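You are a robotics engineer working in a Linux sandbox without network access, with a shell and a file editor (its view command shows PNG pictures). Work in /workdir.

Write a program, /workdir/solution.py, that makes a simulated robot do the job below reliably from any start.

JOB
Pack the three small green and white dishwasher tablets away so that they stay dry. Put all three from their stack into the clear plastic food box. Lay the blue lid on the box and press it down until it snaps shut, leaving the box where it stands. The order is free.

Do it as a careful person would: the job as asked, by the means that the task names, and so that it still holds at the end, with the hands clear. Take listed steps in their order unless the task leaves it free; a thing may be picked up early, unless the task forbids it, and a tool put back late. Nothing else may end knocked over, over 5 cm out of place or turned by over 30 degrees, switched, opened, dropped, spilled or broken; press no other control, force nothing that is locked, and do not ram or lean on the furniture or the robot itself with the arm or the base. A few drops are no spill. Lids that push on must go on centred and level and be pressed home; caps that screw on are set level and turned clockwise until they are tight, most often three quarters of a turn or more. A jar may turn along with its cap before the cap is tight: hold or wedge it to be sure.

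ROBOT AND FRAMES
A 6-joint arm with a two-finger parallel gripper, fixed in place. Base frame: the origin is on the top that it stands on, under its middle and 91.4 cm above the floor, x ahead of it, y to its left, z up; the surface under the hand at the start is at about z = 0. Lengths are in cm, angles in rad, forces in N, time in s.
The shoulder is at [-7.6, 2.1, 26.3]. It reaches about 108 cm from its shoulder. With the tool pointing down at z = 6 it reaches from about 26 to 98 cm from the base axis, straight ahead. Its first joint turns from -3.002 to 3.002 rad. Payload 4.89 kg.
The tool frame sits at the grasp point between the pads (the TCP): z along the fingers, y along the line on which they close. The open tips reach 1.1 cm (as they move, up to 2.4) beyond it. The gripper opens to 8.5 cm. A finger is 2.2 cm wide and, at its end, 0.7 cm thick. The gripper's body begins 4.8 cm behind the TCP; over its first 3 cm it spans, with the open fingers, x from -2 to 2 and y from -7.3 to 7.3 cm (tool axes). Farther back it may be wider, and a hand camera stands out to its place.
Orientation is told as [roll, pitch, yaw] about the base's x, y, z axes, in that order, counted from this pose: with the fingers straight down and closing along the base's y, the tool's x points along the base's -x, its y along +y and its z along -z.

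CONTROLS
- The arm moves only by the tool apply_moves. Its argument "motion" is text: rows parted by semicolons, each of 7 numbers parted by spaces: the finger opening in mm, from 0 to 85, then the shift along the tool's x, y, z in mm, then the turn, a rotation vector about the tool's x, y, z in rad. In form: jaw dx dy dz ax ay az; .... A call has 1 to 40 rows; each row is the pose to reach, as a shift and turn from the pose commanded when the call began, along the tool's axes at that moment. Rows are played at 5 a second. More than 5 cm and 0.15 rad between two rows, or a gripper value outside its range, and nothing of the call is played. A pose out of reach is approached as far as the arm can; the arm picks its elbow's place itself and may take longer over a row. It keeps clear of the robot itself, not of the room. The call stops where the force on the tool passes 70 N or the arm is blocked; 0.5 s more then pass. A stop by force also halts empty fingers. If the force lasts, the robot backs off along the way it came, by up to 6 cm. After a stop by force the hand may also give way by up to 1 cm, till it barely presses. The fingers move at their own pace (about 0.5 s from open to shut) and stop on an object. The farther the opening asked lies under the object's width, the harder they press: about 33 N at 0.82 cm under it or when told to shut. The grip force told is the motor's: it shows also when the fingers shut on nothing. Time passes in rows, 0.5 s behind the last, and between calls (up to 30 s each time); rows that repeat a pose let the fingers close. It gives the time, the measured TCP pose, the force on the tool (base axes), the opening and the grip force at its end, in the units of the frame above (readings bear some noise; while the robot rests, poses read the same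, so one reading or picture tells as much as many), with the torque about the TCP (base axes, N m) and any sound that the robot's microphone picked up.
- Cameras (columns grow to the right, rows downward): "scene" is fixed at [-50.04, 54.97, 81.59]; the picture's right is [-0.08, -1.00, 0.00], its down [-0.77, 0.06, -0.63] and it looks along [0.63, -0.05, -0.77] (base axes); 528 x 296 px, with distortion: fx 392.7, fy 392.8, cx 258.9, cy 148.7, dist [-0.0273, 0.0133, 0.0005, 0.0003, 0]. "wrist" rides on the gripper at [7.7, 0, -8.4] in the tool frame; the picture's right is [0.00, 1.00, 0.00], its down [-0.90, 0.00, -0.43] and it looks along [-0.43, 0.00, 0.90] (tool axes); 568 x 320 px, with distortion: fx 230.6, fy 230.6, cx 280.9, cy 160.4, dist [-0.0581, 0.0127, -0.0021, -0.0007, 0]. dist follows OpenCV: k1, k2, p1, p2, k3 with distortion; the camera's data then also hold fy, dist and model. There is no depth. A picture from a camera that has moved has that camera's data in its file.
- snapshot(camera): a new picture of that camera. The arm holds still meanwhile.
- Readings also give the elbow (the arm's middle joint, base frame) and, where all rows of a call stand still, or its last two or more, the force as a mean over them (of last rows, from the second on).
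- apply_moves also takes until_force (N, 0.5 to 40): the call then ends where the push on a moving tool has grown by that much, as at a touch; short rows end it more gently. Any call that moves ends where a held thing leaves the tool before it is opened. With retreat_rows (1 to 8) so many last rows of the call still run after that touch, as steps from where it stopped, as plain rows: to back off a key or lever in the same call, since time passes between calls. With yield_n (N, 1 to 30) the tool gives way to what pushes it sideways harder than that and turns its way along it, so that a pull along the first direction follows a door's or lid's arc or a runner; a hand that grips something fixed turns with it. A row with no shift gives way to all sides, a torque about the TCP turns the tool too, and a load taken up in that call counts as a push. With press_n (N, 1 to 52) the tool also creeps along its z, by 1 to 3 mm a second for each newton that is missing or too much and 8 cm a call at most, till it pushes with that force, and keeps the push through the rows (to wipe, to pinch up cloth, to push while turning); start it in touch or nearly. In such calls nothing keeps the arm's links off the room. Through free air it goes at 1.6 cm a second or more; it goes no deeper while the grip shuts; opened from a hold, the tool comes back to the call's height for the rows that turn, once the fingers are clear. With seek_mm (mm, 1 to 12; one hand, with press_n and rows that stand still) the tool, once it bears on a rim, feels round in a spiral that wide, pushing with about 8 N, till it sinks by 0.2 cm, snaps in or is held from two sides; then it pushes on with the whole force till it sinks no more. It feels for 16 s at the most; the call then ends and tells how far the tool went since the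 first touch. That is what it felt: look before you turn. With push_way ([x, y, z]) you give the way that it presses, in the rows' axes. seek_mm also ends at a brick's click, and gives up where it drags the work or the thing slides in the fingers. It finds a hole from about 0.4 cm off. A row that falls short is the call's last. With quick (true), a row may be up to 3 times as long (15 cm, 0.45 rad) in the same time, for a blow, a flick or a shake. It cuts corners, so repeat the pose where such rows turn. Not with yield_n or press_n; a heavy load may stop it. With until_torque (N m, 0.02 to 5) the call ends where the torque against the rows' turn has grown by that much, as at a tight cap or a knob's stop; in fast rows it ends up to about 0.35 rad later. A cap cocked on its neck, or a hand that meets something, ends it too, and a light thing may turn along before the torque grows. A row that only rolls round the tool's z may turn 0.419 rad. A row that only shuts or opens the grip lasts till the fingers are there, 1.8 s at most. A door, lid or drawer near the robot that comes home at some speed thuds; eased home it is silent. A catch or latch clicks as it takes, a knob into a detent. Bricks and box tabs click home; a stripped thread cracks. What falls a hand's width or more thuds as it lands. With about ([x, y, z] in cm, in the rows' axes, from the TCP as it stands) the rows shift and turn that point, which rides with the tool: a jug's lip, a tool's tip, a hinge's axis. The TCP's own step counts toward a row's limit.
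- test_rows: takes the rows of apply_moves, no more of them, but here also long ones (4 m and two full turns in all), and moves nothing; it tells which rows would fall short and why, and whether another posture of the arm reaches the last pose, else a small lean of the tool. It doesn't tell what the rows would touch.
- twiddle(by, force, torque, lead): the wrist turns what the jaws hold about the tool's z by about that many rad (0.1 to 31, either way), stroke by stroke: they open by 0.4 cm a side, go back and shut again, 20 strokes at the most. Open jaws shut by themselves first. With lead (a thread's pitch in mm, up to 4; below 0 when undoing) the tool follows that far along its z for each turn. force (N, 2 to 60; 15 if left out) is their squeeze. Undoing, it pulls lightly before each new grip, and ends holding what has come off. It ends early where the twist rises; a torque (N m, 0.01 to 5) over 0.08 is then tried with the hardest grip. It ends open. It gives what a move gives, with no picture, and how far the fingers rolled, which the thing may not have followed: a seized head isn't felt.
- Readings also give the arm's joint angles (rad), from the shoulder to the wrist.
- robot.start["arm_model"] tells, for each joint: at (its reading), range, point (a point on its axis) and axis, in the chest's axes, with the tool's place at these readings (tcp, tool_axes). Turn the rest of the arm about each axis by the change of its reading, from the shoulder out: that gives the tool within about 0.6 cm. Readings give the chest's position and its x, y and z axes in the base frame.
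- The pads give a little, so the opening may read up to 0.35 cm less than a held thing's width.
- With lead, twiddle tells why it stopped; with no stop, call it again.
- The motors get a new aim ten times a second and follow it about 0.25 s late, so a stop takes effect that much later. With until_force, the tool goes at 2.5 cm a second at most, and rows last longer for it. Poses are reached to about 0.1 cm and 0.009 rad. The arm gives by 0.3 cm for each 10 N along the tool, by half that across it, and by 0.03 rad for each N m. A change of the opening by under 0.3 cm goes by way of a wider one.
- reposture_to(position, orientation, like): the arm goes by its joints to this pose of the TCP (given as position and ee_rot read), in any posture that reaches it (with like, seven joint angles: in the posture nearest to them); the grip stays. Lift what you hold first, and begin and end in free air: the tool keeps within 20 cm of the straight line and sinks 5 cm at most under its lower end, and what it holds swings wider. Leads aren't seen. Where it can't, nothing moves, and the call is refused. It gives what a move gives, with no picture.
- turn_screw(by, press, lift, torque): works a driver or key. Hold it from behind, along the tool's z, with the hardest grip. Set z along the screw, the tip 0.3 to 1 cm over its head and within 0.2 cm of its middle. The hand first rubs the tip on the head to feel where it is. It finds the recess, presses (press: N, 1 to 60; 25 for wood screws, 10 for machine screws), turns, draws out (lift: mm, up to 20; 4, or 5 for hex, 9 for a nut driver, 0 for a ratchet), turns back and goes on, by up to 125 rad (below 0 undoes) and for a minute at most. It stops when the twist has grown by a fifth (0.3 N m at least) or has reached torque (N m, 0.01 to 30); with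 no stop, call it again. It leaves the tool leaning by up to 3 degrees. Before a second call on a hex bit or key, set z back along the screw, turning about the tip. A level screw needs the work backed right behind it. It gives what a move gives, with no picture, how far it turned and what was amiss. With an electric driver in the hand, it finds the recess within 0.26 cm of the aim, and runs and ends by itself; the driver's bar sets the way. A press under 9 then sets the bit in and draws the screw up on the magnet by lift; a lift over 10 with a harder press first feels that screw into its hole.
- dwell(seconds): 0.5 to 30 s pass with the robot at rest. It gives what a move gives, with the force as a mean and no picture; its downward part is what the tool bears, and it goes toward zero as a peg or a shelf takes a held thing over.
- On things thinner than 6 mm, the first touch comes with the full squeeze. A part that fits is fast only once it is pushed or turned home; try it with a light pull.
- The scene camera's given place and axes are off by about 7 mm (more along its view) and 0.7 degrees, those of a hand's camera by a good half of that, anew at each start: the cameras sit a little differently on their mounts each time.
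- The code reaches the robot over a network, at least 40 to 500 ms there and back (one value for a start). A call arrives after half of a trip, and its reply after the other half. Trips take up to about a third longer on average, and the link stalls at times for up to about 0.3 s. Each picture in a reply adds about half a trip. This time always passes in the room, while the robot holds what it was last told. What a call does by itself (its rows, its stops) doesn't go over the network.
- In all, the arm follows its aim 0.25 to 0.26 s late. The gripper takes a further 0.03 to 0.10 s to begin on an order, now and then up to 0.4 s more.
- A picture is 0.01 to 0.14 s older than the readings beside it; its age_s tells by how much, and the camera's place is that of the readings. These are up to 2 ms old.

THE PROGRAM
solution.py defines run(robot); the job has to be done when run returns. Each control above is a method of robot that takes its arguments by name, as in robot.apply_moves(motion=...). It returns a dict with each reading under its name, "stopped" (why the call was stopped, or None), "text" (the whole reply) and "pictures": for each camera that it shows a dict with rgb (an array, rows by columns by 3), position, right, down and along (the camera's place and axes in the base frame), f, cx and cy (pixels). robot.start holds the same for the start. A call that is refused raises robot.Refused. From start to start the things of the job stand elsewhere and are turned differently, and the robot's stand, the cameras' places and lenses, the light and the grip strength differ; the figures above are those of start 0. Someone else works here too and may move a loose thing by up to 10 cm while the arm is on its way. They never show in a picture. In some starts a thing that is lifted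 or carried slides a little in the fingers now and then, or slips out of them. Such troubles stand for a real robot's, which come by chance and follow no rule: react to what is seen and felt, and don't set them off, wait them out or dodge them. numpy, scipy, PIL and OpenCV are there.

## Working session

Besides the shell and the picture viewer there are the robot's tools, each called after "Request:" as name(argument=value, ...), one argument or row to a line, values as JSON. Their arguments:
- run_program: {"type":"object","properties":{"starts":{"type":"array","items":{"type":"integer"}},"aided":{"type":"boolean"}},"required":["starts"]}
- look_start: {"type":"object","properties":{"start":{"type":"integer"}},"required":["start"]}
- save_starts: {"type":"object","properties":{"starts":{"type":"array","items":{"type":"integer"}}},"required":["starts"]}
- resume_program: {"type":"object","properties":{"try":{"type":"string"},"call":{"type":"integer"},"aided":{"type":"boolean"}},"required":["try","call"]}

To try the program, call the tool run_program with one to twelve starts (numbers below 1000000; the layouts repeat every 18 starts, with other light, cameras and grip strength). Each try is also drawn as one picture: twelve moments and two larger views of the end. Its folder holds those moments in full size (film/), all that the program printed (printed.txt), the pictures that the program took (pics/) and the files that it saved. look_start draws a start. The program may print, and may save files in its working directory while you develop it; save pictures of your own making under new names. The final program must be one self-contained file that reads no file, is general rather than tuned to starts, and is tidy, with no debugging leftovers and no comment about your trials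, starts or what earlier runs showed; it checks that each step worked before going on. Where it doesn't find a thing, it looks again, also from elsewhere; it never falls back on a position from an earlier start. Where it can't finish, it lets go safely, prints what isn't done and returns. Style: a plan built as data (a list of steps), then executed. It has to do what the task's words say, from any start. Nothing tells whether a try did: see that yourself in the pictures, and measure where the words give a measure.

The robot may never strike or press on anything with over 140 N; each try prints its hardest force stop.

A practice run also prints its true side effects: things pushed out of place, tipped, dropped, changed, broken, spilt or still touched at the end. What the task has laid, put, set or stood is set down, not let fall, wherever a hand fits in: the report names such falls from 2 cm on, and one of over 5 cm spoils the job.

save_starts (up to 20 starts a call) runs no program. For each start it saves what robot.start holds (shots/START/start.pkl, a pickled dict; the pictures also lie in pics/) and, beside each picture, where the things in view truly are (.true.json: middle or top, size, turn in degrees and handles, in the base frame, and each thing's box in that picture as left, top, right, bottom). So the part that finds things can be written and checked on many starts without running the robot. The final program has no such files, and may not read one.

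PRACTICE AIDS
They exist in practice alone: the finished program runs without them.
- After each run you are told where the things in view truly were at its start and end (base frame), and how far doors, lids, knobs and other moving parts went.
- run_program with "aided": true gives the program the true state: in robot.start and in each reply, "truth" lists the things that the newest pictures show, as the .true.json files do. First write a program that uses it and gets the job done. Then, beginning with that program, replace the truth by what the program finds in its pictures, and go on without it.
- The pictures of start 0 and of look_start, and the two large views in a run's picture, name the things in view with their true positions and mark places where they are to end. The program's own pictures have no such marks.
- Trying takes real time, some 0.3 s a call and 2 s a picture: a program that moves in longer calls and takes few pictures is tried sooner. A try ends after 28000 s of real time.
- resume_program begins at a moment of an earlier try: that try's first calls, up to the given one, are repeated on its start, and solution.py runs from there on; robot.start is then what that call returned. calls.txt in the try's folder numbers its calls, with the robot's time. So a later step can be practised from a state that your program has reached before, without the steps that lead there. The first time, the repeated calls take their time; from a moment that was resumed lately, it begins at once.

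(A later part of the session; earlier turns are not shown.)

```bash
cd /workdir; python3 -c "
import json,pickle
names=set()
for s in range(18):
    seen=set()
    d=pickle.load(open(f'shots/{s}/start.pkl','rb'))
    print('--',s,d['chest position'],d['chest axes'][0], d['joint angles'])
    for c in ['scene','wrist']:
        for t in json.load(open(f'shots/{s}/pics/000_{c}.true.json'))['things']:
            k=(t['name'],str(t.get('centre',t.get('top'))))
            names.add(t['name'])
            if k in seen: continue
            seen.add(k)
            if t['name'] in('lid','food box','dishwasher tablet') :
                if 'top' in t or (t['name'][0]=='d' and t['centre'][2]<3.5): continue
                print('  ',c[0],t['name'],t.get('centre',t.get('top')),t.get('size'),t.get('yaw'),t.get('tilt'),t.get('foot_top_z'))
            elif 'size' not in t: print('   ',t)
print(names)
"
python3 - <<'E'
import pickle,cv2,numpy as np,json
ims=[]
for s in [4,10,8,2,12,16]:
    d=pickle.load(open(f'/workdir/shots/{s}/start.pkl','rb'))
    t=[t for t in json.load(open(f'/workdir/shots/{s}/pics/000_scene.true.json'))['things'] if t['name']=='lid'][0]
    l,tp,r,b=t['box'];cx,cy=(l+r)//2,(tp+b)//2
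    im=cv2.getRectSubPix(d['pictures']['scene']['rgb'][:,:,::-1].copy(),(120,80),(cx,cy))
    ims.append(cv2.resize(im,None,fx=5,fy=5,interpolation=cv2.INTER_CUBIC))
cv2.imwrite('/workdir/dev/a.png',np.vstack([np.hstack(ims[:3]),np.hstack(ims[3:])]))
E
```

```text
-- 0 [0.0, -0.01, 26.31] [1.0, -0.0002, 0.0] [1.421, 0.333, 0.0, 1.478, 1.813, 1.571, 1.421]
   s dishwasher tablet [4.0, 40.0, 4.0] [3.6, 2.6, 1.6] -90.0 0 [3.2, 4.8]
   s food box [1.1, 57.0, 3.0] [16.2, 9.0, 6.1] -61.0 0 [0.0, 6.1]
   s lid [4.0, 83.0, 1.8] [17.0, 9.8, 1.7] -90.0 0 [1.0, 2.7]
-- 1 [-0.01, 0.01, 26.29] [1.0, -0.0002, 0.0] [0.925, 0.154, 0.0, 1.674, 1.827, 1.571, 0.925]
   s dishwasher tablet [4.0, 45.0, 4.0] [3.6, 2.6, 1.6] -90.0 0 [3.2, 4.8]
   s food box [-1.4, 57.7, 3.0] [16.2, 9.0, 6.1] -70.0 0 [0.0, 6.1]
    {'name': 'kettle lid', 'centre': [55.1, 68.4, 21.5], 'handles': [[55.0, 70.1, 23.8]], 'moves': 'turns', 'axis': [1.0, 0.0, 0.0], 'pivot': [55.0, 62.6, 21.5], 'now': -0.0, 'shut_open': [0.0, 82.0], 'box': [169, 32, 207, 52]}
    {'name': 'kettle switch', 'centre': [45.4, 63.2, 3.8], 'handles': [[44.9, 63.0, 4.2]], 'moves': 'turns', 'axis': [0.5, -0.87, 0.0], 'pivot': [48.7, 65.2, 3.8], 'now': 0.0, 'shut_open': [0.0, 14.0], 'box': [204, 104, 217, 113]}
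-- 2 [0.01, 0.01, 26.3] [1.0, 0.0, 0.0] [1.089, 0.33, 0.0, 1.588, 1.918, 1.571, 1.089]
   s dishwasher tablet [31.1, 32.5, 4.0] [3.6, 2.6, 1.6] -135.0 0 [3.2, 4.8]
   s food box [44.0, 54.3, 3.0] [16.2, 9.0, 6.1] 151.0 0 [0.0, 6.1]
-- 3 [-0.01, 0.01, 26.29] [1.0, 0.0, 0.0] [0.62, -0.171, 0.0, 1.902, 1.731, 1.571, 0.62]
   s dishwasher tablet [4.0, 40.0, 4.0] [3.6, 2.6, 1.6] -90.0 0 [3.2, 4.8]
   s food box [2.0, 62.0, 3.0] [16.2, 9.0, 6.1] -11.0 0 [0.0, 6.1]
    {'name': 'kettle lid', 'centre': [55.1, 63.5, 21.5], 'handles': [[55.0, 65.1, 23.8]], 'moves': 'turns', 'axis': [1.0, 0.0, 0.0], 'pivot': [55.0, 57.6, 21.5], 'now': -0.0, 'shut_open': [0.0, 82.0], 'box': [219, 76, 248, 89]}
    {'name': 'kettle switch', 'centre': [45.3, 58.3, 3.8], 'handles': [[44.9, 58.0, 4.2]], 'moves': 'turns', 'axis': [0.5, -0.87, 0.0], 'pivot': [48.7, 60.2, 3.8], 'now': 0.0, 'shut_open': [0.0, 14.0], 'box': [241, 131, 252, 138]}
    {'name': 'sponge', 'centre': [31.5, 10.0, 1.6], 'corners': [[36.1, 7.1, 0.3], [32.4, 15.3, 0.3], [26.9, 12.9, 0.3], [30.6, 4.7, 2.9]], 'top_z': 3.2, 'box': [365, 143, 396, 164]}
    {'name': 'sheet of paper', 'centre': [55.0, 28.8, 0.0], 'corners': [[67.2, 41.5, 0.0], [45.7, 43.8, 0.0], [42.8, 16.1, 0.1], [64.3, 13.8, 0.1]], 'top_z': 0.1, 'own_corners': [[42.8, 16.1, 0.1], [64.3, 13.8, 0.1], [67.2, 41.5, 0.0], [45.7, 43.8, 0.0]], 'lies_open': 1.0, 'box': [282, 116, 349, 141]}
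-- 4 [0.0, 0.01, 26.3] [1.0, -0.0002, 0.0] [1.576, -0.08, 0.0, 2.025, 1.944, 1.571, 1.576]
   s dishwasher tablet [4.0, 40.0, 4.0] [3.6, 2.6, 1.6] -90.0 0 [3.2, 4.8]
   s food box [2.3, 62.2, 3.0] [16.2, 9.0, 6.1] -30.0 0 [0.0, 6.1]
-- 5 [-0.01, -0.01, 26.3] [1.0, -0.0002, 0.0] [1.56, 0.36, 0.0, 1.56, 1.92, 1.571, 1.56]
   s dishwasher tablet [4.0, 40.0, 4.0] [3.6, 2.6, 1.6] -90.0 0 [3.2, 4.8]
   s food box [-0.5, 59.8, 3.0] [16.2, 9.0, 6.1] -111.0 0 [0.0, 6.1]
   s lid [4.0, 83.0, 1.8] [17.0, 9.8, 1.7] -90.0 0 [1.0, 2.7]
    {'name': 'dishwasher program dial', 'centre': [-7.2, 64.8, -13.7], 'handles': [[-7.5, 64.8, -13.7]], 'moves': 'turns', 'axis': [1.0, 0.0, 0.0], 'pivot': [-6.1, 64.8, -13.7], 'now': 0.0, 'shut_open': [0.0, 240.0], 'box': [166, 274, 185, 292]}
    {'name': 'dishwasher power button', 'centre': [-6.3, 70.8, -14.3], 'handles': [[-6.5, 70.8, -14.3]], 'moves': 'slides', 'axis': [1.0, 0.0, 0.0], 'now': -0.0, 'shut_open': [0.0, 0.2], 'box': [151, 274, 158, 280]}
-- 6 [0.01, 0.02, 26.3] [1.0, -0.0002, 0.0] [0.831, -0.066, 0.0, 1.85, 1.784, 1.571, 0.829]
   s dishwasher tablet [4.0, 45.0, 4.0] [3.6, 2.6, 1.6] -90.0 0 [3.2, 4.8]
   s food box [2.1, 63.9, 3.0] [16.2, 9.0, 6.1] -136.0 0 [0.0, 6.1]
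    {'name': 'kettle lid', 'centre': [55.1, 68.4, 21.5], 'handles': [[55.0, 70.1, 23.8]], 'moves': 'turns', 'axis': [1.0, 0.0, 0.0], 'pivot': [55.0, 62.6, 21.5], 'now': -0.0, 'shut_open': [0.0, 82.0], 'box': [215, 77, 245, 91]}
    {'name': 'kettle switch', 'centre': [45.4, 63.2, 3.8], 'handles': [[44.9, 63.0, 4.2]], 'moves': 'turns', 'axis': [0.5, -0.87, 0.0], 'pivot': [48.7, 65.2, 3.8], 'now': 0.0, 'shut_open': [0.0, 14.0], 'box': [236, 132, 245, 139]}
    {'name': 'sponge', 'centre': [31.5, 15.0, 1.6], 'corners': [[36.1, 12.1, 0.3], [32.4, 20.3, 0.3], [26.9, 17.9, 0.3], [30.6, 9.7, 2.9]], 'top_z': 3.2, 'box': [354, 153, 386, 173]}
-- 7 [0.0, -0.0, 26.3] [1.0, -0.0002, 0.0] [1.89, 0.3, 0.0, 1.417, 1.717, 1.571, 1.89]
   s dishwasher tablet [4.0, 40.0, 4.0] [3.6, 2.6, 1.6] -90.0 0 [3.2, 4.8]
   s food box [-1.5, 52.4, 3.0] [16.2, 9.0, 6.1] -157.0 0 [0.0, 6.1]
-- 8 [-0.01, -0.01, 26.29] [1.0, 0.0, 0.0] [0.571, -0.15, 0.0, 2.005, 1.855, 1.571, 0.571]
   s dishwasher tablet [4.0, 40.0, 4.0] [3.6, 2.6, 1.6] -90.0 0 [3.2, 4.8]
   s food box [7.2, 53.0, 3.0] [16.2, 9.0, 6.1] -88.0 0 [0.0, 6.1]
    {'name': 'kettle lid', 'centre': [55.1, 63.5, 21.5], 'handles': [[55.0, 65.1, 23.8]], 'moves': 'turns', 'axis': [1.0, 0.0, 0.0], 'pivot': [55.0, 57.6, 21.5], 'now': -0.0, 'shut_open': [0.0, 82.0], 'box': [255, 68, 295, 83]}
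    {'name': 'sponge', 'centre': [31.5, 10.0, 1.6], 'corners': [[36.1, 7.1, 0.3], [32.4, 15.3, 0.3], [26.9, 12.9, 0.3], [30.6, 4.7, 2.9]], 'top_z': 3.2, 'box': [440, 189, 494, 216]}
    {'name': 'sheet of paper', 'centre': [55.0, 28.8, 0.0], 'corners': [[67.2, 41.5, 0.0], [45.7, 43.8, 0.0], [42.8, 16.1, 0.1], [64.3, 13.8, 0.1]], 'top_z': 0.1, 'own_corners': [[42.8, 16.1, 0.1], [64.3, 13.8, 0.1], [67.2, 41.5, 0.0], [45.7, 43.8, 0.0]], 'lies_open': 1.0, 'box': [332, 139, 434, 182]}
    {'name': 'kettle switch', 'centre': [45.3, 58.3, 3.8], 'handles': [[44.9, 58.0, 4.2]], 'moves': 'turns', 'axis': [0.5, -0.87, 0.0], 'pivot': [48.7, 60.2, 3.8], 'now': 0.0, 'shut_open': [0.0, 14.0], 'box': [276, 141, 286, 149]}
-- 9 [-0.0, 0.01, 26.29] [1.0, -0.0002, 0.0] [1.667, 0.073, 0.0, 1.862, 1.936, 1.569, 1.667]
   s dishwasher tablet [4.0, 45.0, 4.0] [3.6, 2.6, 1.6] -90.0 0 [3.2, 4.8]
   s food box [2.0, 64.0, 3.0] [16.2, 9.0, 6.1] 76.0 0 [0.0, 6.1]
-- 10 [0.03, -0.0, 26.3] [1.0, -0.0002, 0.0] [1.4, 0.038, 0.0, 1.892, 1.93, 1.571, 1.4]
   s dishwasher tablet [4.0, 45.0, 4.0] [3.6, 2.6, 1.6] -90.0 0 [3.2, 4.8]
   s food box [3.0, 62.3, 3.0] [16.2, 9.0, 6.1] -72.0 0 [0.0, 6.1]
-- 11 [0.0, -0.01, 26.29] [1.0, -0.0002, 0.0] [1.663, 0.07, 0.0, 1.806, 1.876, 1.569, 1.662]
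   s dishwasher tablet [4.0, 45.0, 4.0] [3.6, 2.6, 1.6] -90.0 0 [3.2, 4.8]
   s food box [0.2, 64.2, 3.0] [16.2, 9.0, 6.1] -151.0 0 [0.0, 6.1]
-- 12 [-0.01, -0.01, 26.3] [1.0, 0.0, 0.0] [0.773, 0.065, 0.0, 1.728, 1.794, 1.571, 0.773]
   s dishwasher tablet [4.0, 40.0, 4.0] [3.6, 2.6, 1.6] -90.0 0 [3.2, 4.8]
   s food box [6.1, 62.2, 3.0] [16.2, 9.0, 6.1] -113.0 0 [0.0, 6.1]
    {'name': 'kettle lid', 'centre': [55.1, 63.5, 21.5], 'handles': [[55.0, 65.1, 23.8]], 'moves': 'turns', 'axis': [1.0, 0.0, 0.0], 'pivot': [55.0, 57.6, 21.5], 'now': -0.0, 'shut_open': [0.0, 82.0]}
    {'name': 'kettle switch', 'centre': [45.3, 58.3, 3.8], 'handles': [[44.9, 58.0, 4.2]], 'moves': 'turns', 'axis': [0.5, -0.87, 0.0], 'pivot': [48.7, 60.2, 3.8], 'now': 0.0, 'shut_open': [0.0, 14.0], 'box': [6, 256, 37, 273]}
-- 13 [0.01, 0.03, 26.31] [1.0, -0.0002, 0.0] [1.477, 0.033, 0.0, 1.85, 1.883, 1.571, 1.477]
   s dishwasher tablet [4.0, 45.0, 4.0] [3.6, 2.6, 1.6] -90.0 0 [3.2, 4.8]
   s food box [6.9, 64.0, 3.0] [16.2, 9.0, 6.1] -175.0 0 [0.0, 6.1]
-- 14 [0.01, -0.01, 26.3] [1.0, 0.0002, 0.0] [1.431, 0.026, 0.0, 1.785, 1.812, 1.571, 1.431]
   s dishwasher tablet [31.1, 32.5, 4.0] [3.6, 2.6, 1.6] -135.0 0 [3.2, 4.8]
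   s food box [46.7, 50.3, 3.0] [16.2, 9.0, 6.1] 90.0 0 [0.0, 6.1]
-- 15 [0.0, 0.02, 26.3] [1.0, -0.0002, 0.0] [1.208, -0.012, 0.0, 1.871, 1.859, 1.571, 1.21]
   s dishwasher tablet [4.0, 40.0, 4.0] [3.6, 2.6, 1.6] -90.0 0 [3.2, 4.8]
   s food box [7.0, 58.3, 3.0] [16.2, 9.0, 6.1] 97.0 0 [0.0, 6.1]
-- 16 [0.0, -0.01, 26.3] [1.0, -0.0002, 0.0] [0.63, 0.155, 0.0, 1.843, 1.998, 1.571, 0.63]
   s dishwasher tablet [4.0, 40.0, 4.0] [3.6, 2.6, 1.6] -90.0 0 [3.2, 4.8]
   s food box [-0.1, 53.0, 3.0] [16.2, 9.0, 6.1] -161.0 0 [0.0, 6.1]
    {'name': 'kettle lid', 'centre': [55.1, 63.4, 21.5], 'handles': [[55.0, 65.1, 23.8]], 'moves': 'turns', 'axis': [1.0, 0.0, 0.0], 'pivot': [55.0, 57.6, 21.5], 'now': -0.0, 'shut_open': [0.0, 82.0], 'box': [-13, 211, 13, 255]}
    {'name': 'kettle switch', 'centre': [45.4, 58.2, 3.8], 'handles': [[44.9, 58.0, 4.2]], 'moves': 'turns', 'axis': [0.5, -0.87, 0.0], 'pivot': [48.7, 60.2, 3.8], 'now': 0.0, 'shut_open': [0.0, 14.0], 'box': [54, 258, 80, 279]}
    {'name': 'sheet of paper', 'centre': [55.0, 28.8, 0.0], 'corners': [[67.2, 41.5, 0.0], [45.7, 43.8, 0.0], [42.8, 16.0, 0.1], [64.3, 13.8, 0.1]], 'top_z': 0.1, 'own_corners': [[42.8, 16.0, 0.1], [64.3, 13.8, 0.1], [67.2, 41.5, 0.0], [45.7, 43.8, 0.0]], 'lies_open': 1.0, 'box': [-13, 164, 72, 241]}
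    {'name': 'sponge', 'centre': [31.5, 10.0, 1.6], 'corners': [[36.1, 7.1, 0.3], [32.4, 15.3, 0.3], [26.9, 12.9, 0.3], [30.6, 4.7, 2.9]], 'top_z': 3.2, 'box': [90, 126, 127, 147]}
-- 17 [0.01, -0.03, 26.31] [1.0, 0.0002, 0.0] [0.677, 0.024, 0.0, 1.73, 1.754, 1.571, 0.677]
   s dishwasher tablet [31.1, 25.5, 4.0] [3.6, 2.6, 1.6] -135.0 0 [3.2, 4.8]
   s food box [41.8, 46.3, 3.0] [16.2, 9.0, 6.1] 157.0 0 [0.0, 6.1]
{'kettle lid', 'sponge', 'sheet of paper', 'food box', 'mug', 'dishwasher tablet', 'dishwasher power button', 'lid', 'teacup', 'dish brush', 'dishwasher program dial', 'tumbler', 'dinner plate', 'kettle switch', 'kettle base', 'kettle', 'cereal bowl'}Traceback (most recent call last):
  File "<stdin>", line 5, in <module>
IndexError: list index out of range
```

View /workdir/dev/a.png

```text
The path /workdir/dev/a.png does not exist. Please provide a valid path.
```

```bash
cd /workdir; python3 - <<'E'
import pickle,cv2,numpy as np,json
ims=[]
for s,c,(cx,cy) in [(4,'scene',(150,190)),(10,'scene',(110,230)),(8,'scene',(125,212)),(2,'scene',(390,256)),(12,'scene',(320,256)),(13,'wrist',(485,135)),(9,'wrist',(480,190)),(11,'wrist',(465,180)),(0,'wrist',(395,110))]:
    d=pickle.load(open(f'/workdir/shots/{s}/start.pkl','rb'))
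    im=cv2.getRectSubPix(d['pictures'][c]['rgb'][:,:,::-1].copy(),(120,80),(cx,cy))
    ims.append(cv2.resize(im,None,fx=5,fy=5,interpolation=cv2.INTER_CUBIC))
cv2.imwrite('/workdir/dev/a.png',np.vstack([np.hstack(ims[:3]),np.hstack(ims[3:6]),np.hstack(ims[6:])]))
E
```

```text
(no output)
```

View /workdir/dev/a.png

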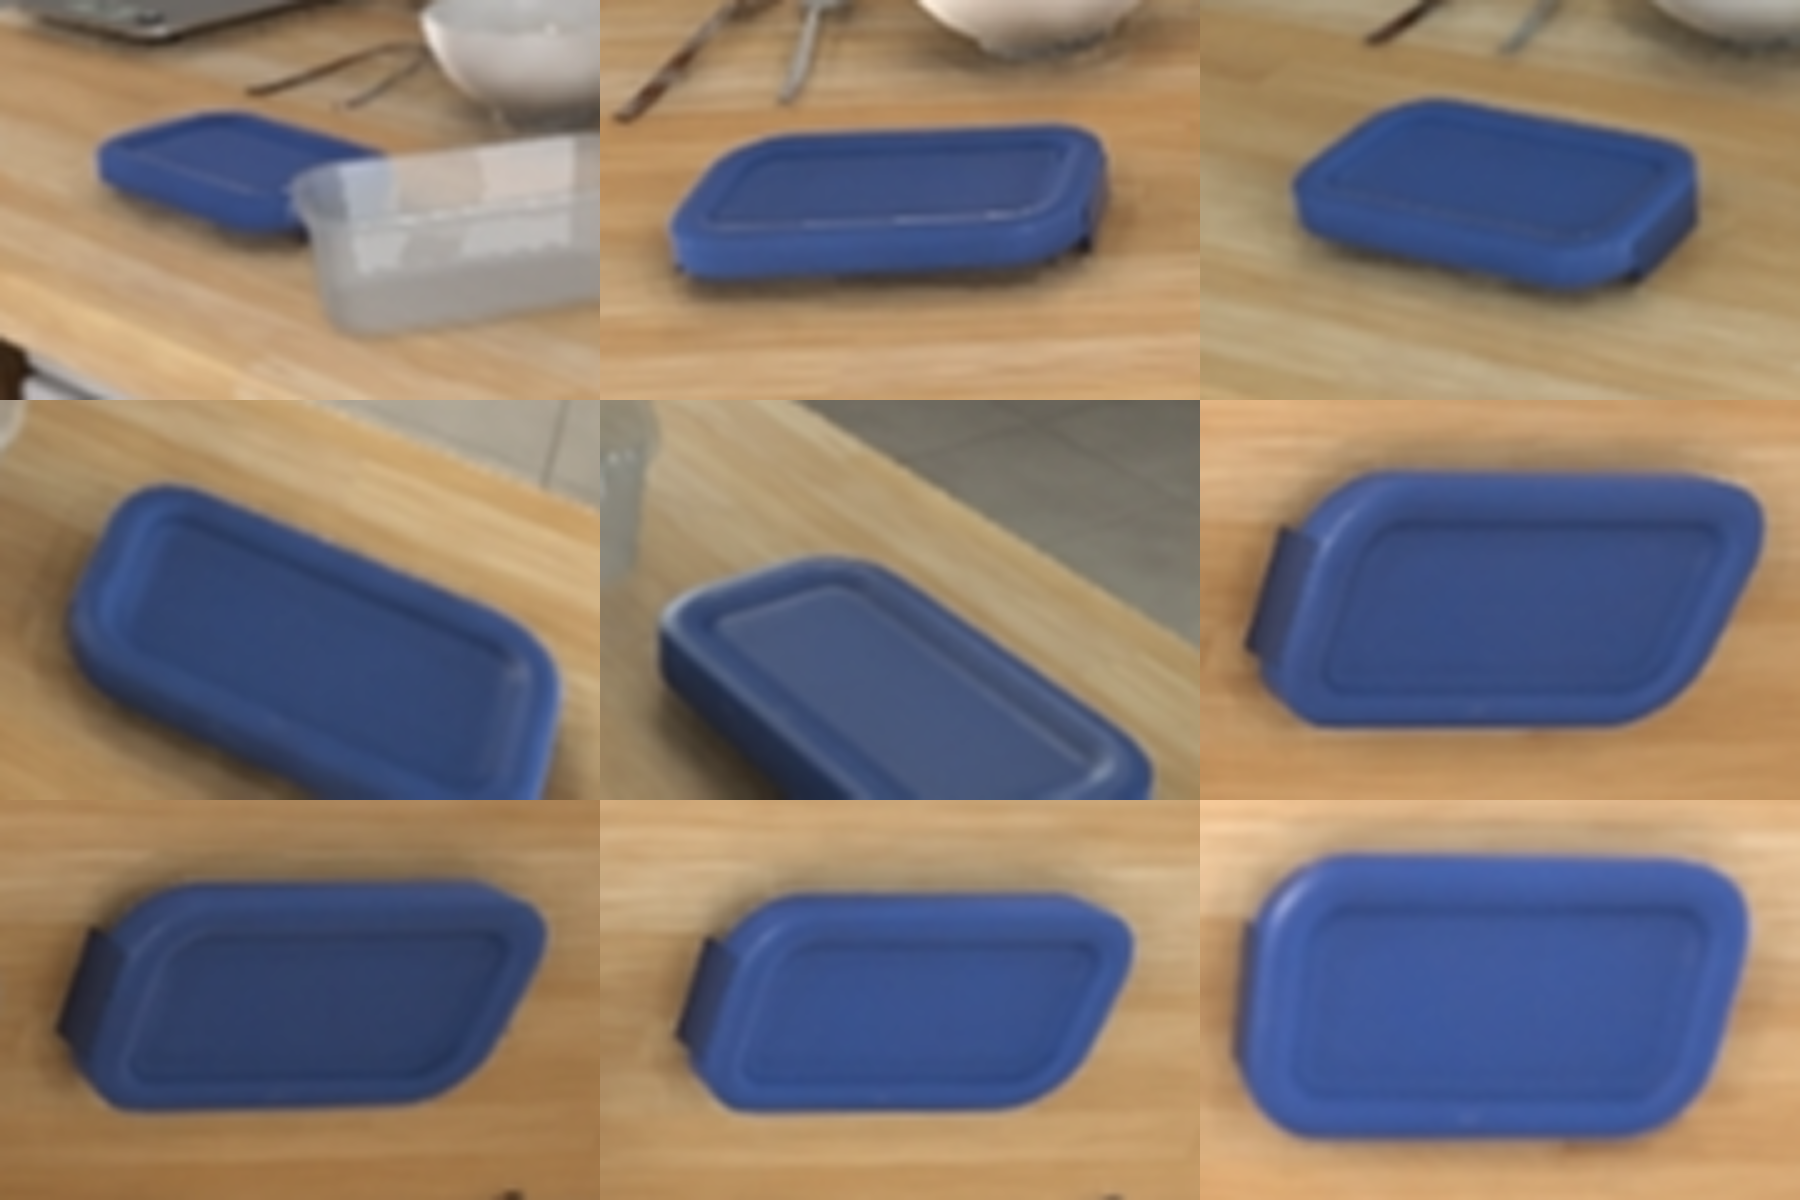

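```bash
cd /workdir; cat > dev/base.py <<'E'
import numpy as np, cv2, pickle, time
from scipy.spatial.transform import Rotation as Rot
R0 = np.diag([-1.0, 1.0, -1.0])
def rz(a): return Rot.from_rotvec([0,0,a]).as_matrix()
def ry(a): return Rot.from_rotvec([0,a,0]).as_matrix()
def rx(a): return Rot.from_rotvec([a,0,0]).as_matrix()
def down(yaw, pitch=0.0, roll=0.0):
    return rz(yaw) @ R0 @ ry(pitch) @ rx(roll)
class Arm:
    def __init__(s, robot):
        s.robot = robot; s.jaw = float(np.clip(robot.start['gripper_width']*10,0,85)); s.take(robot.start); s.log=[]
    def take(s, r):
        s.r = r
        if 'position' in r:
            s.p = np.array(r['position'], float); s.R = Rot.from_euler('xyz', r['ee_rot']).as_matrix() @ R0
        return r
    def rows(s, path, step=4.0, turn=0.13):
        out=[]; p,R,j = s.p,s.R,s.jaw
        for q,Q,k in path:
            q=np.array(q,float); w=Rot.from_matrix(R.T@Q).as_rotvec()
            n=max(1,int(np.ceil(max(np.linalg.norm(q-p)/step,np.linalg.norm(w)/turn))))
            for i in range(1,n+1):
                pi=p+(q-p)*i/n; Ri=R@Rot.from_rotvec(w*i/n).as_matrix()
                out.append((k,pi,Ri))
            p,R=q,Q
        return out
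    def go(s, p=None, R=None, jaw=None, step=4.0, turn=0.13, hold=0, **kw):
        p=s.p if p is None else p; R=s.R if R is None else R; jaw=s.jaw if jaw is None else jaw
        rows=s.rows([(p,R,jaw)],step,turn); rows+= [rows[-1]]*hold
        while rows:
            part,rows=rows[:40],rows[40:]
            txt='; '.join('%.2f '%k+' '.join('%.3f'%v for v in s.R.T@(pi-s.p)*10)+' '+' '.join('%.5f'%v for v in Rot.from_matrix(s.R.T@Ri).as_rotvec()) for k,pi,Ri in part)
            r=s.take(s.robot.apply_moves(motion=txt,**kw)); s.jaw=jaw
            if r['stopped']: break
        return r
    def snap(s, cam='wrist', tag=''):
        r=s.robot.snapshot(camera=cam)
        s.log.append(dict(tag=tag,cam=cam,pic=r['pictures'][cam],p=s.p.copy(),R=s.R.copy(),truth=r.get('truth'),jaw=s.r.get('gripper_width')))
        return r['pictures'][cam]
    def save(s): pickle.dump(s.log,open('log.pkl','wb'))
    def show(s,tag=''):
        r=s.r; print(tag,'t',r.get('t'),r['position'],r['ee_rot'],'F',r['wrist_force'],'M',r['moment'],'w',r['gripper_width'],r['gripper_force'],r['stopped'],{k:v for k,v in r.items() if 'sound' in k})
E
cat > dev/e1.py <<'E'
def run(robot):
    a=Arm(robot)
    print(robot.start.get('truth'))
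    r=a.go([4,83,14],down(0)); print(r['text']); print(r.keys(), r['pictures'].keys())
    r=robot.snapshot(camera='wrist'); print(r['text'], r.keys())
    a.snap(tag='lid')
    a.go([4,83,6],down(0)); a.snap(tag='lid2')
    a.go([4,83,8],down(0),jaw=0,hold=3); a.show('shut'); a.snap(tag='shut')
    for x,y in [(4,83),(8.3,83),(7.5,83),(4,78)]:
        a.go([x,y,6.5],down(np.pi/2))
        r=a.go([x,y,3],step=0.2,until_force=2); a.show('probe'); 
        print(r['text'])
        a.take(robot.dwell(seconds=0.5)); a.show('dwell')
        a.go([x,y,6.5])
    a.go([-3,83,6],down(0))
    r=a.go([-3,83,0],step=0.2,until_force=2); a.show('table'); a.take(robot.dwell(seconds=0.5)); a.show('dwell')
    a.go([-3,83,14],down(0),jaw=85)
    a.go([1.1,57,16],down(0)); a.snap(tag='box')
    a.go([1.1,57,10],down(np.radians(29))); a.snap(tag='box')
    a.go([4,40,10],down(0)); a.snap(tag='tab')
    a.save()
E
cat dev/base.py dev/e1.py > solution.py
```

```text
(no output)
```

Request:
run_program(
  starts=[0],
  aided=true,
)

```text
start 0: the program ran to its end; ended at 44 s after 33 calls; force stops 0; side effects: none; picture: runs/002_start0/film.png
truly, at the start (base frame, cm): dishwasher tablet middle [4.0, 40.0, 4.0], turned -90.0 degrees; food box top [1.1, 57.0, 0.4], turned -61.0 degrees; dishwasher tablet middle [4.0, 40.0, 2.4], turned -90.0 degrees; dishwasher tablet middle [4.0, 40.0, 0.8], turned -90.0 degrees; food box middle [1.1, 57.0, 3.0], turned -61.0 degrees; lid middle [4.0, 83.0, 1.8], turned -90.0 degrees; cereal bowl middle [25.0, 81.0, 3.4], turned -90.0 degrees; dinner plate middle [29.5, 58.5, 1.3], turned -90.0 degrees
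truly, at the end (base frame, cm): dishwasher tablet middle [4.0, 40.0, 4.0], turned -90.0 degrees; food box top [1.1, 57.0, 0.4], turned -61.0 degrees; dishwasher tablet middle [4.0, 40.0, 2.4], turned -90.0 degrees; dishwasher tablet middle [4.0, 40.0, 0.8], turned -90.0 degrees; food box middle [1.1, 57.0, 3.0], turned -61.0 degrees; dish brush middle [19.5, 27.0, 2.0], turned -87.0 degrees; teacup middle [31.5, 38.5, 3.1], turned 160.0 degrees; dinner plate middle [29.5, 58.5, 1.3], turned -90.0 degrees; mug middle [32.5, 25.0, 4.8], turned 110.0 degrees; dishwasher program dial middle [-7.2, 64.8, -13.7], turned to 0.0 degrees (shut 0.0, open 240.0); sink plug middle [20.0, 5.0, 1.4], turned -90.0 degrees; dishwasher power button middle [-6.3, 70.8, -14.3], slid to -0.0 (shut 0.0, open 0.2); sponge middle [31.5, 10.0, 1.6]; top drawer middle [11.2, 6.1, -15.5], slid to 0.0 (shut 0.0, open 42.0); lid middle [3.0, 83.2, 1.8], turned -93.0 degrees
truly, parts that move: dishwasher power button slides from 0 (shut) to 2 (open) mm: -0 at the start, -0 to -0 on the way, -0 at the end; dishwasher program dial turns from 0 (shut) to 240 (open) degrees: 0 at the start, 0 to 0 on the way, 0 at the end; kitchen scale tare button slides from 0 (shut) to 2 (open) mm: -0 at the start, -0 to -0 on the way, -0 at the end; end drawer slides from 0 (shut) to 420 (open) mm: 0 at the start, 0 to 0 on the way, 0 at the end; top drawer slides from 0 (shut) to 420 (open) mm: 0 at the start, 0 to 0 on the way, 0 at the end
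 force on the tool changed by as much as was asked; the commanded pose now lies on the row's line, as far along as the tool got
dwell t 17.9 [8.34, 82.99, 4.31] [-0.007, 0.002, 1.57] F [-0.3, 0.2, 0.8] M [0.01, -0.02, 0.0] w 0.01 26.4 None {}
probe t 22.8 [7.44, 83.03, 4.26] [0.002, 0.0, 1.569] F [-0.6, -0.4, -0.2] M [0.01, -0.03, -0.01] w 0.01 26.4 stopped in row 14: the force on the tool changed by as much as was asked; the commanded pose now lies on the row's line, as far along as the tool got {}
t: 22.8
position: [7.44, 83.03, 4.26]
ee_rot: [0.002, 0.0, 1.569]
wrist_force: [-0.6, -0.4, -0.2]
moment: [0.01, -0.03, -0.01]
gripper_width: 0.01
gripper_force: 26.4
joint angles: [1.391, 1.07, 0.0, 0.986, 2.054, 1.569, -0.18]
elbow: [11.77, 36.71, 46.85]
joints allow a turn about the tool's z of: [3.142, -2.793]
chest position: [0.0, -0.01, 26.31]
chest axes: [[1.0, 0.0, 0.0], [0.0, 1.0, 0.0], [0.0, 0.0, 1.0]]
stopped in row 14: the force on the tool changed by as much as was asked; the commanded pose now lies on the row's line, as far along as the tool got
dwell t 23.9 [7.44, 83.03, 4.27] [0.002, 0.0, 1.569] F [-0.2, -0.3, 0.3] M [0.02, -0.04, 0.0] w 0.01 26.3 None {}
probe t 28.4 [3.98, 77.88, 4.69] [0.002, 0.0, 1.569] F [-0.4, 0.7, 0.9] M [-0.01, 0.0, 0.0] w 0.01 22.5 stopped in row 11: the force on the tool changed by as much as was asked; the commanded pose now lies on the row's line, as far along as the tool got {}
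t: 28.4
position: [3.98, 77.88, 4.69]
ee_rot: [0.002, 0.0, 1.569]
wrist_force: [-0.4, 0.7, 0.9]
moment: [-0.01, 0.0, 0.0]
gripper_width: 0.01
gripper_force: 22.5
joint angles: [1.422, 0.946, 0.0, 1.227, 2.173, 1.569, -0.147]
elbow: [10.33, 34.23, 50.96]
joints allow a turn about the tool's z of: [3.142, -2.793]
chest position: [0.0, -0.01, 26.31]
chest axes: [[1.0, 0.0, 0.0], [0.0, 1.0, 0.0], [0.0, 0.0, 1.0]]
stopped in row 11: the force on the tool changed by as much as was asked; the commanded pose now lies on the row's line, as far along as the tool got
dwell t 29.5 [3.98, 77.88, 4.69] [0.002, 0.0, 1.569] F [1.1, -0.2, 0.5] M [0.02, -0.01, 0.0] w 0.01 23.0 None {}
table t 36.0 [-2.97, 83.04, 4.29] [-0.005, -0.005, 0.009] F [0.0, 0.0, -0.1] M [0.0, 0.02, -0.03] w 0.01 26.6 stopped in row 10: the force on the tool changed by as much as was asked; the commanded pose now lies on the row's line, as far along as the tool got {}
dwell t 37.1 [-2.97, 83.05, 4.3] [-0.005, -0.005, 0.009] F [0.4, -0.4, 0.5] M [0.02, -0.02, -0.01] w 0.01 26.4 None {}
```

```bash
cd /workdir; ls -R runs/002_start0 | head -80; grep -v -E '^(chest|elbow|joint|gripper_|moment|wrist_force|ee_rot|position|t:)' runs/002_start0/printed.txt | cut -c1-330 | head -30; cat runs/002_start0/calls.txt | cut -c1-150 | head -12
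```

```text
runs/002_start0:
calls.txt
film
film.png
log.pkl
pics
printed.txt
solution.py

runs/002_start0/film:
00_0s.png
01_8s.png
02_8s.png
03_13s.png
04_19s.png
05_24s.png
06_24s.png
07_29s.png
08_36s.png
09_42s.png
10_42s.png
11_44s.png

runs/002_start0/pics:
000_scene.json
000_scene.png
000_wrist.json
000_wrist.png
002_wrist.json
002_wrist.png
003_wrist.json
003_wrist.png
005_wrist.json
005_wrist.png
007_wrist.json
007_wrist.png
035_wrist.json
035_wrist.png
038_wrist.json
038_wrist.png
040_wrist.json
040_wrist.png
[{'name': 'dishwasher tablet', 'centre': [4.0, 40.0, 4.0], 'size': [3.6, 2.6, 1.6], 'yaw': -90.0, 'tilt': 0, 'foot_top_z': [3.2, 4.8]}, {'name': 'food box', 'top': [1.1, 57.0, 0.4], 'size': [13.0, 5.8], 'yaw': -61.0}, {'name': 'dishwasher tablet', 'centre': [4.0, 40.0, 2.4], 'size': [3.6, 2.6, 1.6], 'yaw': -90.0, 'tilt': 0, 'foo
dict_keys(['stopped', 'text', 't', 'position', 'ee_rot', 'wrist_force', 'moment', 'gripper_width', 'gripper_force', 'joint angles', 'elbow', "joints allow a turn about the tool's z of", 'chest position', 'chest axes', 'truth', 'pictures']) dict_keys([])
taken dict_keys(['stopped', 'text', 'taken', 'truth', 'pictures'])
shut t 4.8 [4.0, 83.1, 7.92] [0.002, 0.0, 0.0] F [0.6, -0.6, -0.1] M [0.01, -0.03, 0.01] w 0.01 27.2 None {}
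probe t 10.7 [4.03, 82.99, 4.7] [0.004, 0.002, 1.569] F [-0.3, 0.0, 0.8] M [0.02, -0.01, -0.02] w 0.01 22.8 stopped in row 10: the force on the tool changed by as much as was asked; the commanded pose now lies on the row's line, as far along as the tool got {}
stopped in row 10: the force on the tool changed by as much as was asked; the commanded pose now lies on the row's line, as far along as the tool got
dwell t 11.8 [4.04, 82.99, 4.7] [0.004, 0.002, 1.569] F [0.0, 0.4, 0.0] M [-0.01, 0.0, -0.01] w 0.01 22.8 None {}
probe t 16.9 [8.34, 83.1, 4.32] [-0.007, 0.002, 1.57] F [-0.3, 0.0, 0.4] M [-0.04, -0.01, -0.01] w 0.01 26.7 stopped in row 14: the force on the tool changed by as much as was asked; the commanded pose now lies on the row's line, as far along as the tool got {}
stopped in row 14: the force on the tool changed by as much as was asked; the commanded pose now lies on the row's line, as far along as the tool got
dwell t 17.9 [8.34, 82.99, 4.31] [-0.007, 0.002, 1.57] F [-0.3, 0.2, 0.8] M [0.01, -0.02, 0.0] w 0.01 26.4 None {}
probe t 22.8 [7.44, 83.03, 4.26] [0.002, 0.0, 1.569] F [-0.6, -0.4, -0.2] M [0.01, -0.03, -0.01] w 0.01 26.4 stopped in row 14: the force on the tool changed by as much as was asked; the commanded pose now lies on the row's line, as far along as the tool got {}
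stopped in row 14: the force on the tool changed by as much as was asked; the commanded pose now lies on the row's line, as far along as the tool got
dwell t 23.9 [7.44, 83.03, 4.27] [0.002, 0.0, 1.569] F [-0.2, -0.3, 0.3] M [0.02, -0.04, 0.0] w 0.01 26.3 None {}
probe t 28.4 [3.98, 77.88, 4.69] [0.002, 0.0, 1.569] F [-0.4, 0.7, 0.9] M [-0.01, 0.0, 0.0] w 0.01 22.5 stopped in row 11: the force on the tool changed by as much as was asked; the commanded pose now lies on the row's line, as far along as the tool got {}
stopped in row 11: the force on the tool changed by as much as was asked; the commanded pose now lies on the row's line, as far along as the tool got
dwell t 29.5 [3.98, 77.88, 4.69] [0.002, 0.0, 1.569] F [1.1, -0.2, 0.5] M [0.02, -0.01, 0.0] w 0.01 23.0 None {}
table t 36.0 [-2.97, 83.04, 4.29] [-0.005, -0.005, 0.009] F [0.0, 0.0, -0.1] M [0.0, 0.02, -0.03] w 0.01 26.6 stopped in row 10: the force on the tool changed by as much as was asked; the commanded pose now lies on the row's line, as far along as the tool got {}
dwell t 37.1 [-2.97, 83.05, 4.3] [-0.005, -0.005, 0.009] F [0.4, -0.4, 0.5] M [0.02, -0.02, -0.01] w 0.01 26.4 None {}
1 2.0 s apply_moves
2 2.0 s snapshot
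3 2.1 s snapshot
4 3.3 s apply_moves
5 3.4 s snapshot
6 4.8 s apply_moves
7 4.9 s snapshot
8 8.1 s apply_moves
9 10.7 s apply_moves
10 11.8 s dwell
11 12.5 s apply_moves
12 13.5 s apply_moves
```

View /workdir/runs/002_start0/film.png

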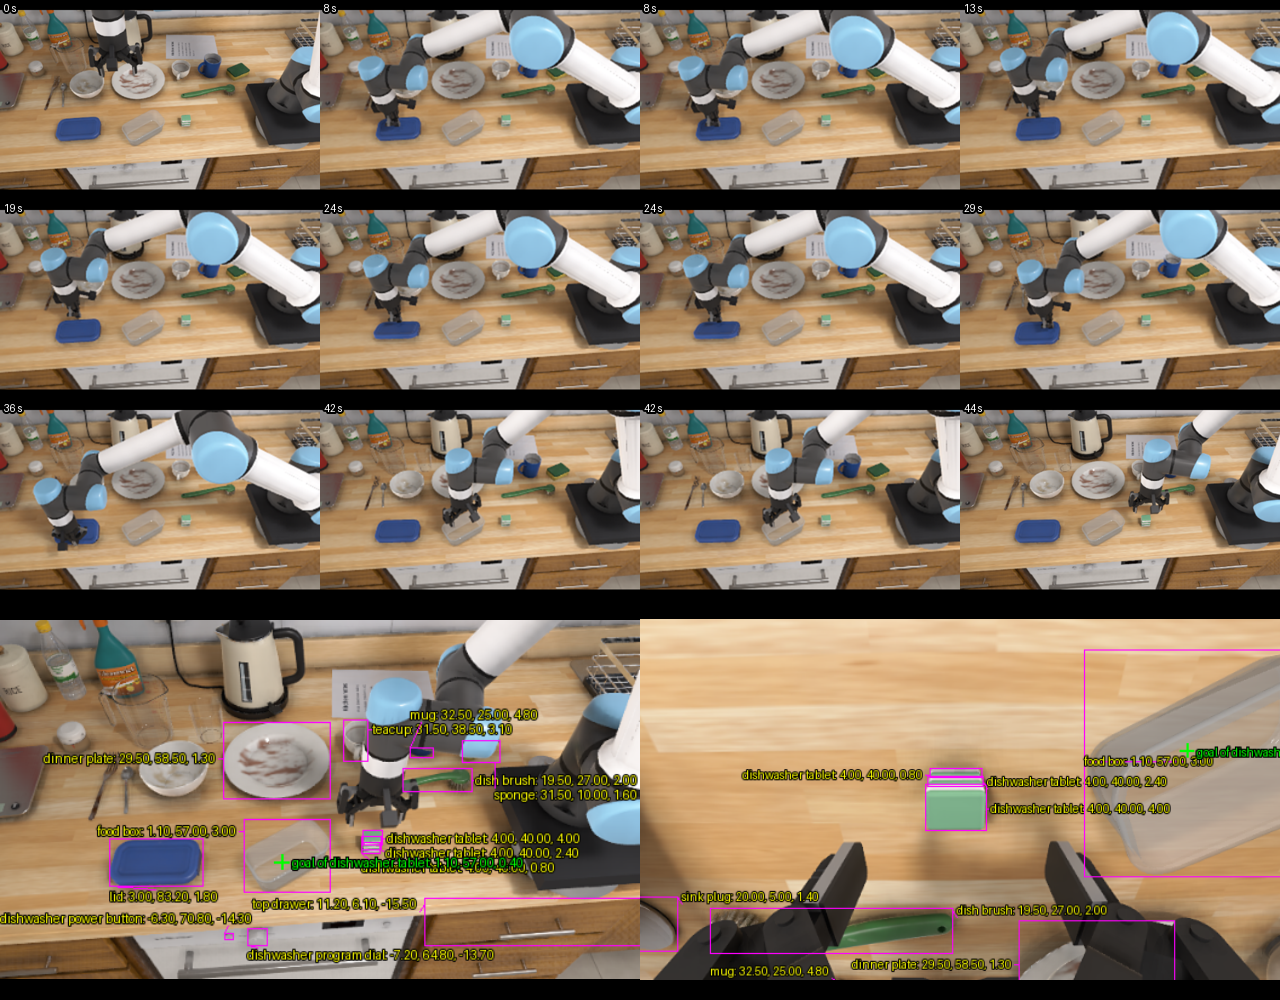

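```bash
cd /workdir; cat > dev/sheet.py <<'E'
import sys,cv2,numpy as np,glob
def sheet(ims,cols=3,scale=1.0,out='/workdir/dev/a.png',labels=None):
    h=max(i.shape[0] for i in ims); w=max(i.shape[1] for i in ims)
    cells=[]
    for k,i in enumerate(ims):
        c=np.zeros((h,w,3),np.uint8); c[:i.shape[0],:i.shape[1]]=i
        if scale!=1: c=cv2.resize(c,None,fx=scale,fy=scale,interpolation=cv2.INTER_CUBIC if scale>1 else cv2.INTER_AREA)
        if labels: cv2.putText(c,str(labels[k]),(3,14),0,0.5,(0,0,255),1)
        cells.append(c)
    while len(cells)%cols: cells.append(np.zeros_like(cells[0]))
    cv2.imwrite(out,np.vstack([np.hstack(cells[i:i+cols]) for i in range(0,len(cells),cols)]))
if __name__=='__main__':
    cols=int(sys.argv[1]); sc=float(sys.argv[2]); fs=sys.argv[3:]
    sheet([cv2.imread(f) for f in fs],cols,sc,labels=[f.split('/')[-1][:-4] for f in fs])
E
python3 dev/sheet.py 2 1.4 runs/002_start0/pics/{003,005,007,035,038,040}_wrist.png
```

```text
(no output)
```

View /workdir/dev/a.png

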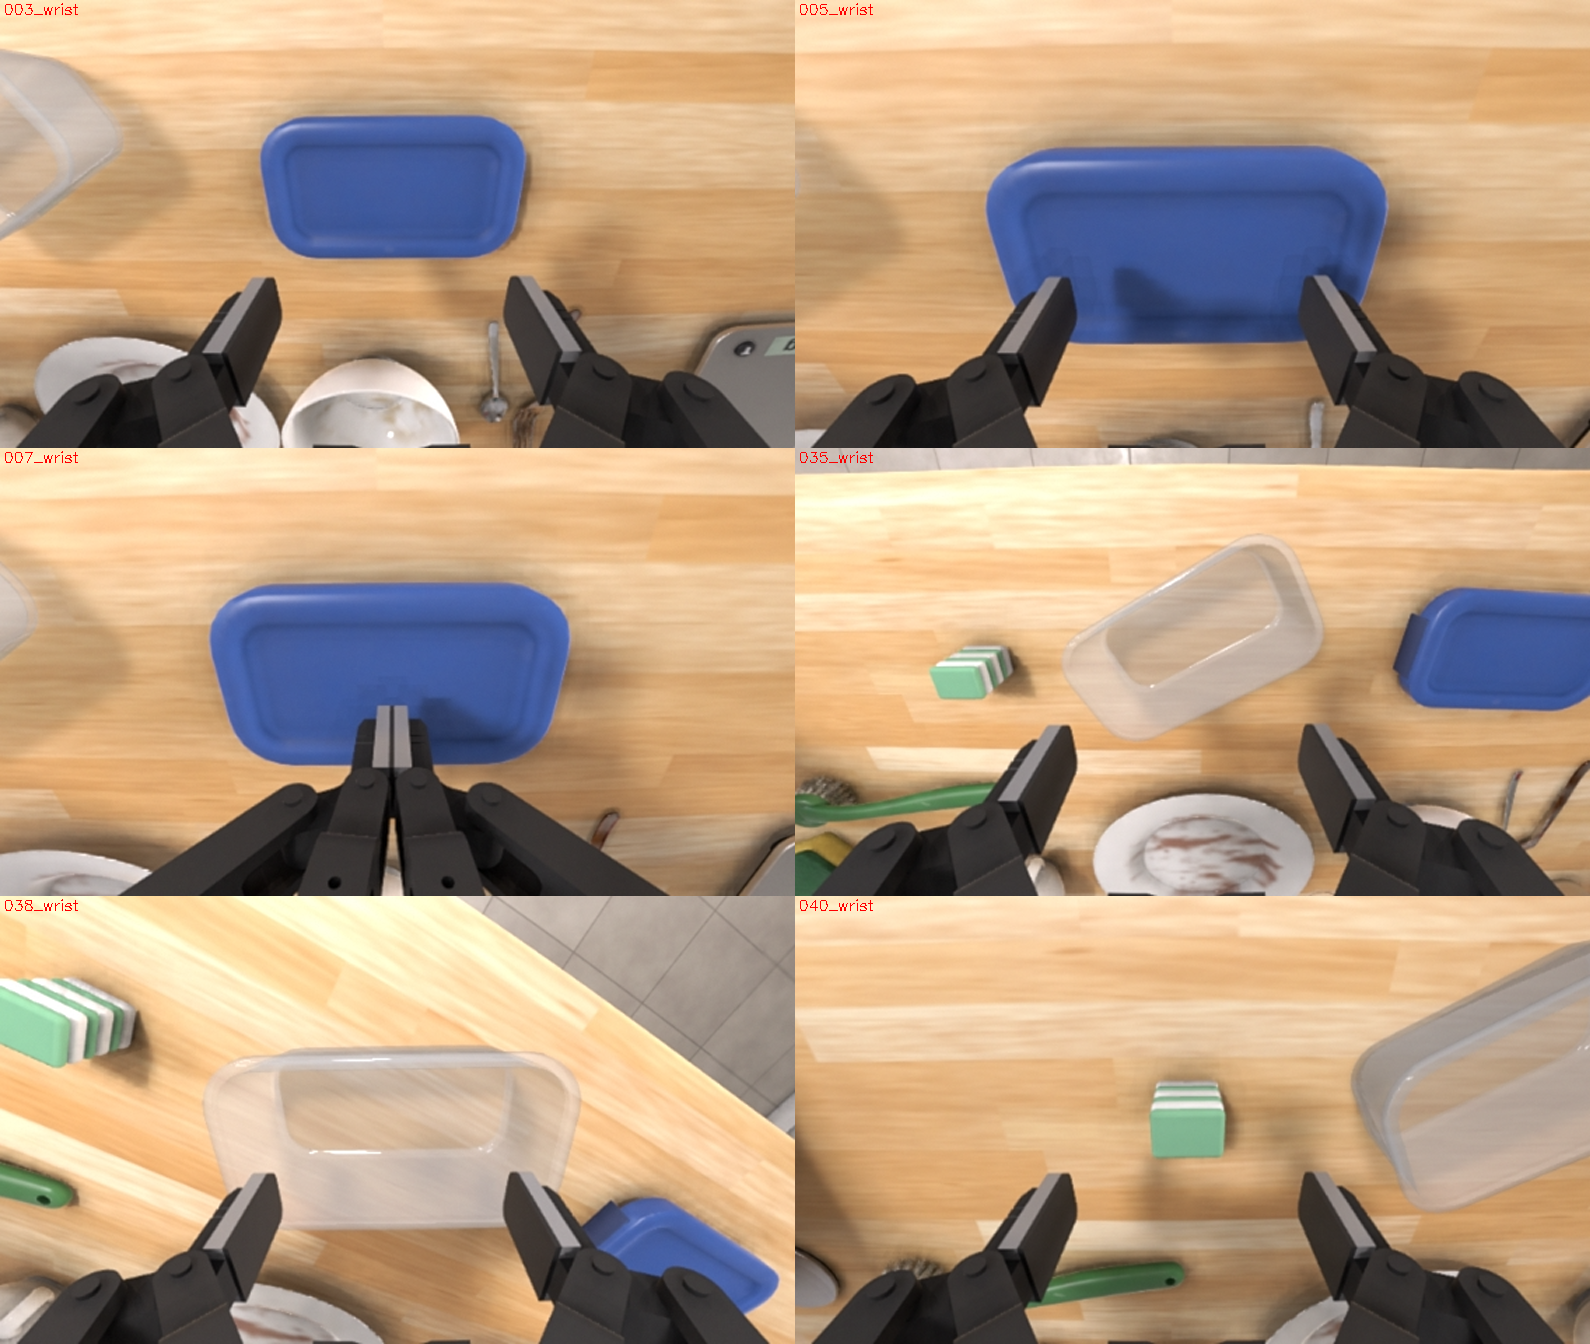

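```bash
cd /workdir; cat > dev/e2.py <<'E'
def run(robot):
    a=Arm(robot)
    def probe(x,y,yaw,z0,z1,tag):
        a.go([x,y,z0],down(yaw),hold=1)
        r=a.go([x,y,z1],step=0.1,until_force=3)
        print(tag,r['position'],r['wrist_force'],r['gripper_width'],bool(r['stopped']))
        r=a.take(robot.dwell(seconds=0.5)); print('   ',r['position'],r['wrist_force'])
        a.go([x,y,z0])
    a.go([4,71,10],down(0),jaw=0)
    probe(4,71,0,3.5,1.5,'table shut')
    a.go([4,71,10],down(0),jaw=20)
    probe(4,71,np.pi/2,3.5,1.5,'table 20')
    a.go([4,71,10],jaw=40)
    probe(4,71,np.pi/2,3.5,1.5,'table 40')
    a.go([4,71,10],jaw=60)
    probe(4,71,np.pi/2,3.5,0.5,'table 60')
    a.go([4,71,10],jaw=85)
    probe(4,71,np.pi/2,3.5,0.5,'table 85')
    a.go([4,71,10],down(0),jaw=0)
    for y in [83,78,77.2,76.8,76.4,76,75,74.5]:
        probe(4,y,0,5.8,4,'lid %.1f'%y)
    a.go([4,83,15],down(0),jaw=85)
    # low views
    a.go([-10,83,12],down(0,-0.5)); a.show('v'); a.snap()
    a.go([-10,83,6],down(0,-0.9)); a.show('v'); a.snap()
    a.go([-12,76,1],down(0,-1.2)); a.show('v'); a.snap()
    a.go([-12,57,1],down(0,-1.2)); a.show('v'); a.snap()
    a.save()
E
python3 -c "
exec(open('dev/base.py').read())
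print(down(0,-0.5)[:,2], down(0,0.5)[:,2], down(0,0.5)@np.array([7.7,0,-8.4]), down(0,-0.5)@np.array([7.7,0,-8.4]))"
```

```text
[ 0.47942554  0.         -0.87758256] [-0.47942554  0.         -0.87758256] [-2.7302112   0.         11.06327017] [-10.78456025   0.           3.68011687]
```

```bash
cd /workdir; python3 - <<'E'
s=open('dev/e2.py').read()
i=s.index("    a.go([-10,83,12]"); 
s=s[:i]+'''    a.go([-6,83,12],down(0,-0.5)); a.show('v'); a.snap()
    a.go([-6,83,9],down(0,-0.9)); a.show('v'); a.snap()
    a.go([-6,83,7],down(0,-1.15)); a.show('v'); a.snap()
    a.go([-6,74,7],down(0,-1.15)); a.show('v'); a.snap()
    a.go([-8,70,10],down(0,-1.15))
    a.go([-8,57,10],down(0,-1.15)); a.show('v'); a.snap()
    a.go([-5,57,12],down(0.5,-1.0)); a.show('v'); a.snap()
    a.save()
'''
open('dev/e2.py','w').write(s)
E
cat dev/base.py dev/e2.py > solution.py
```

```text
(no output)
```

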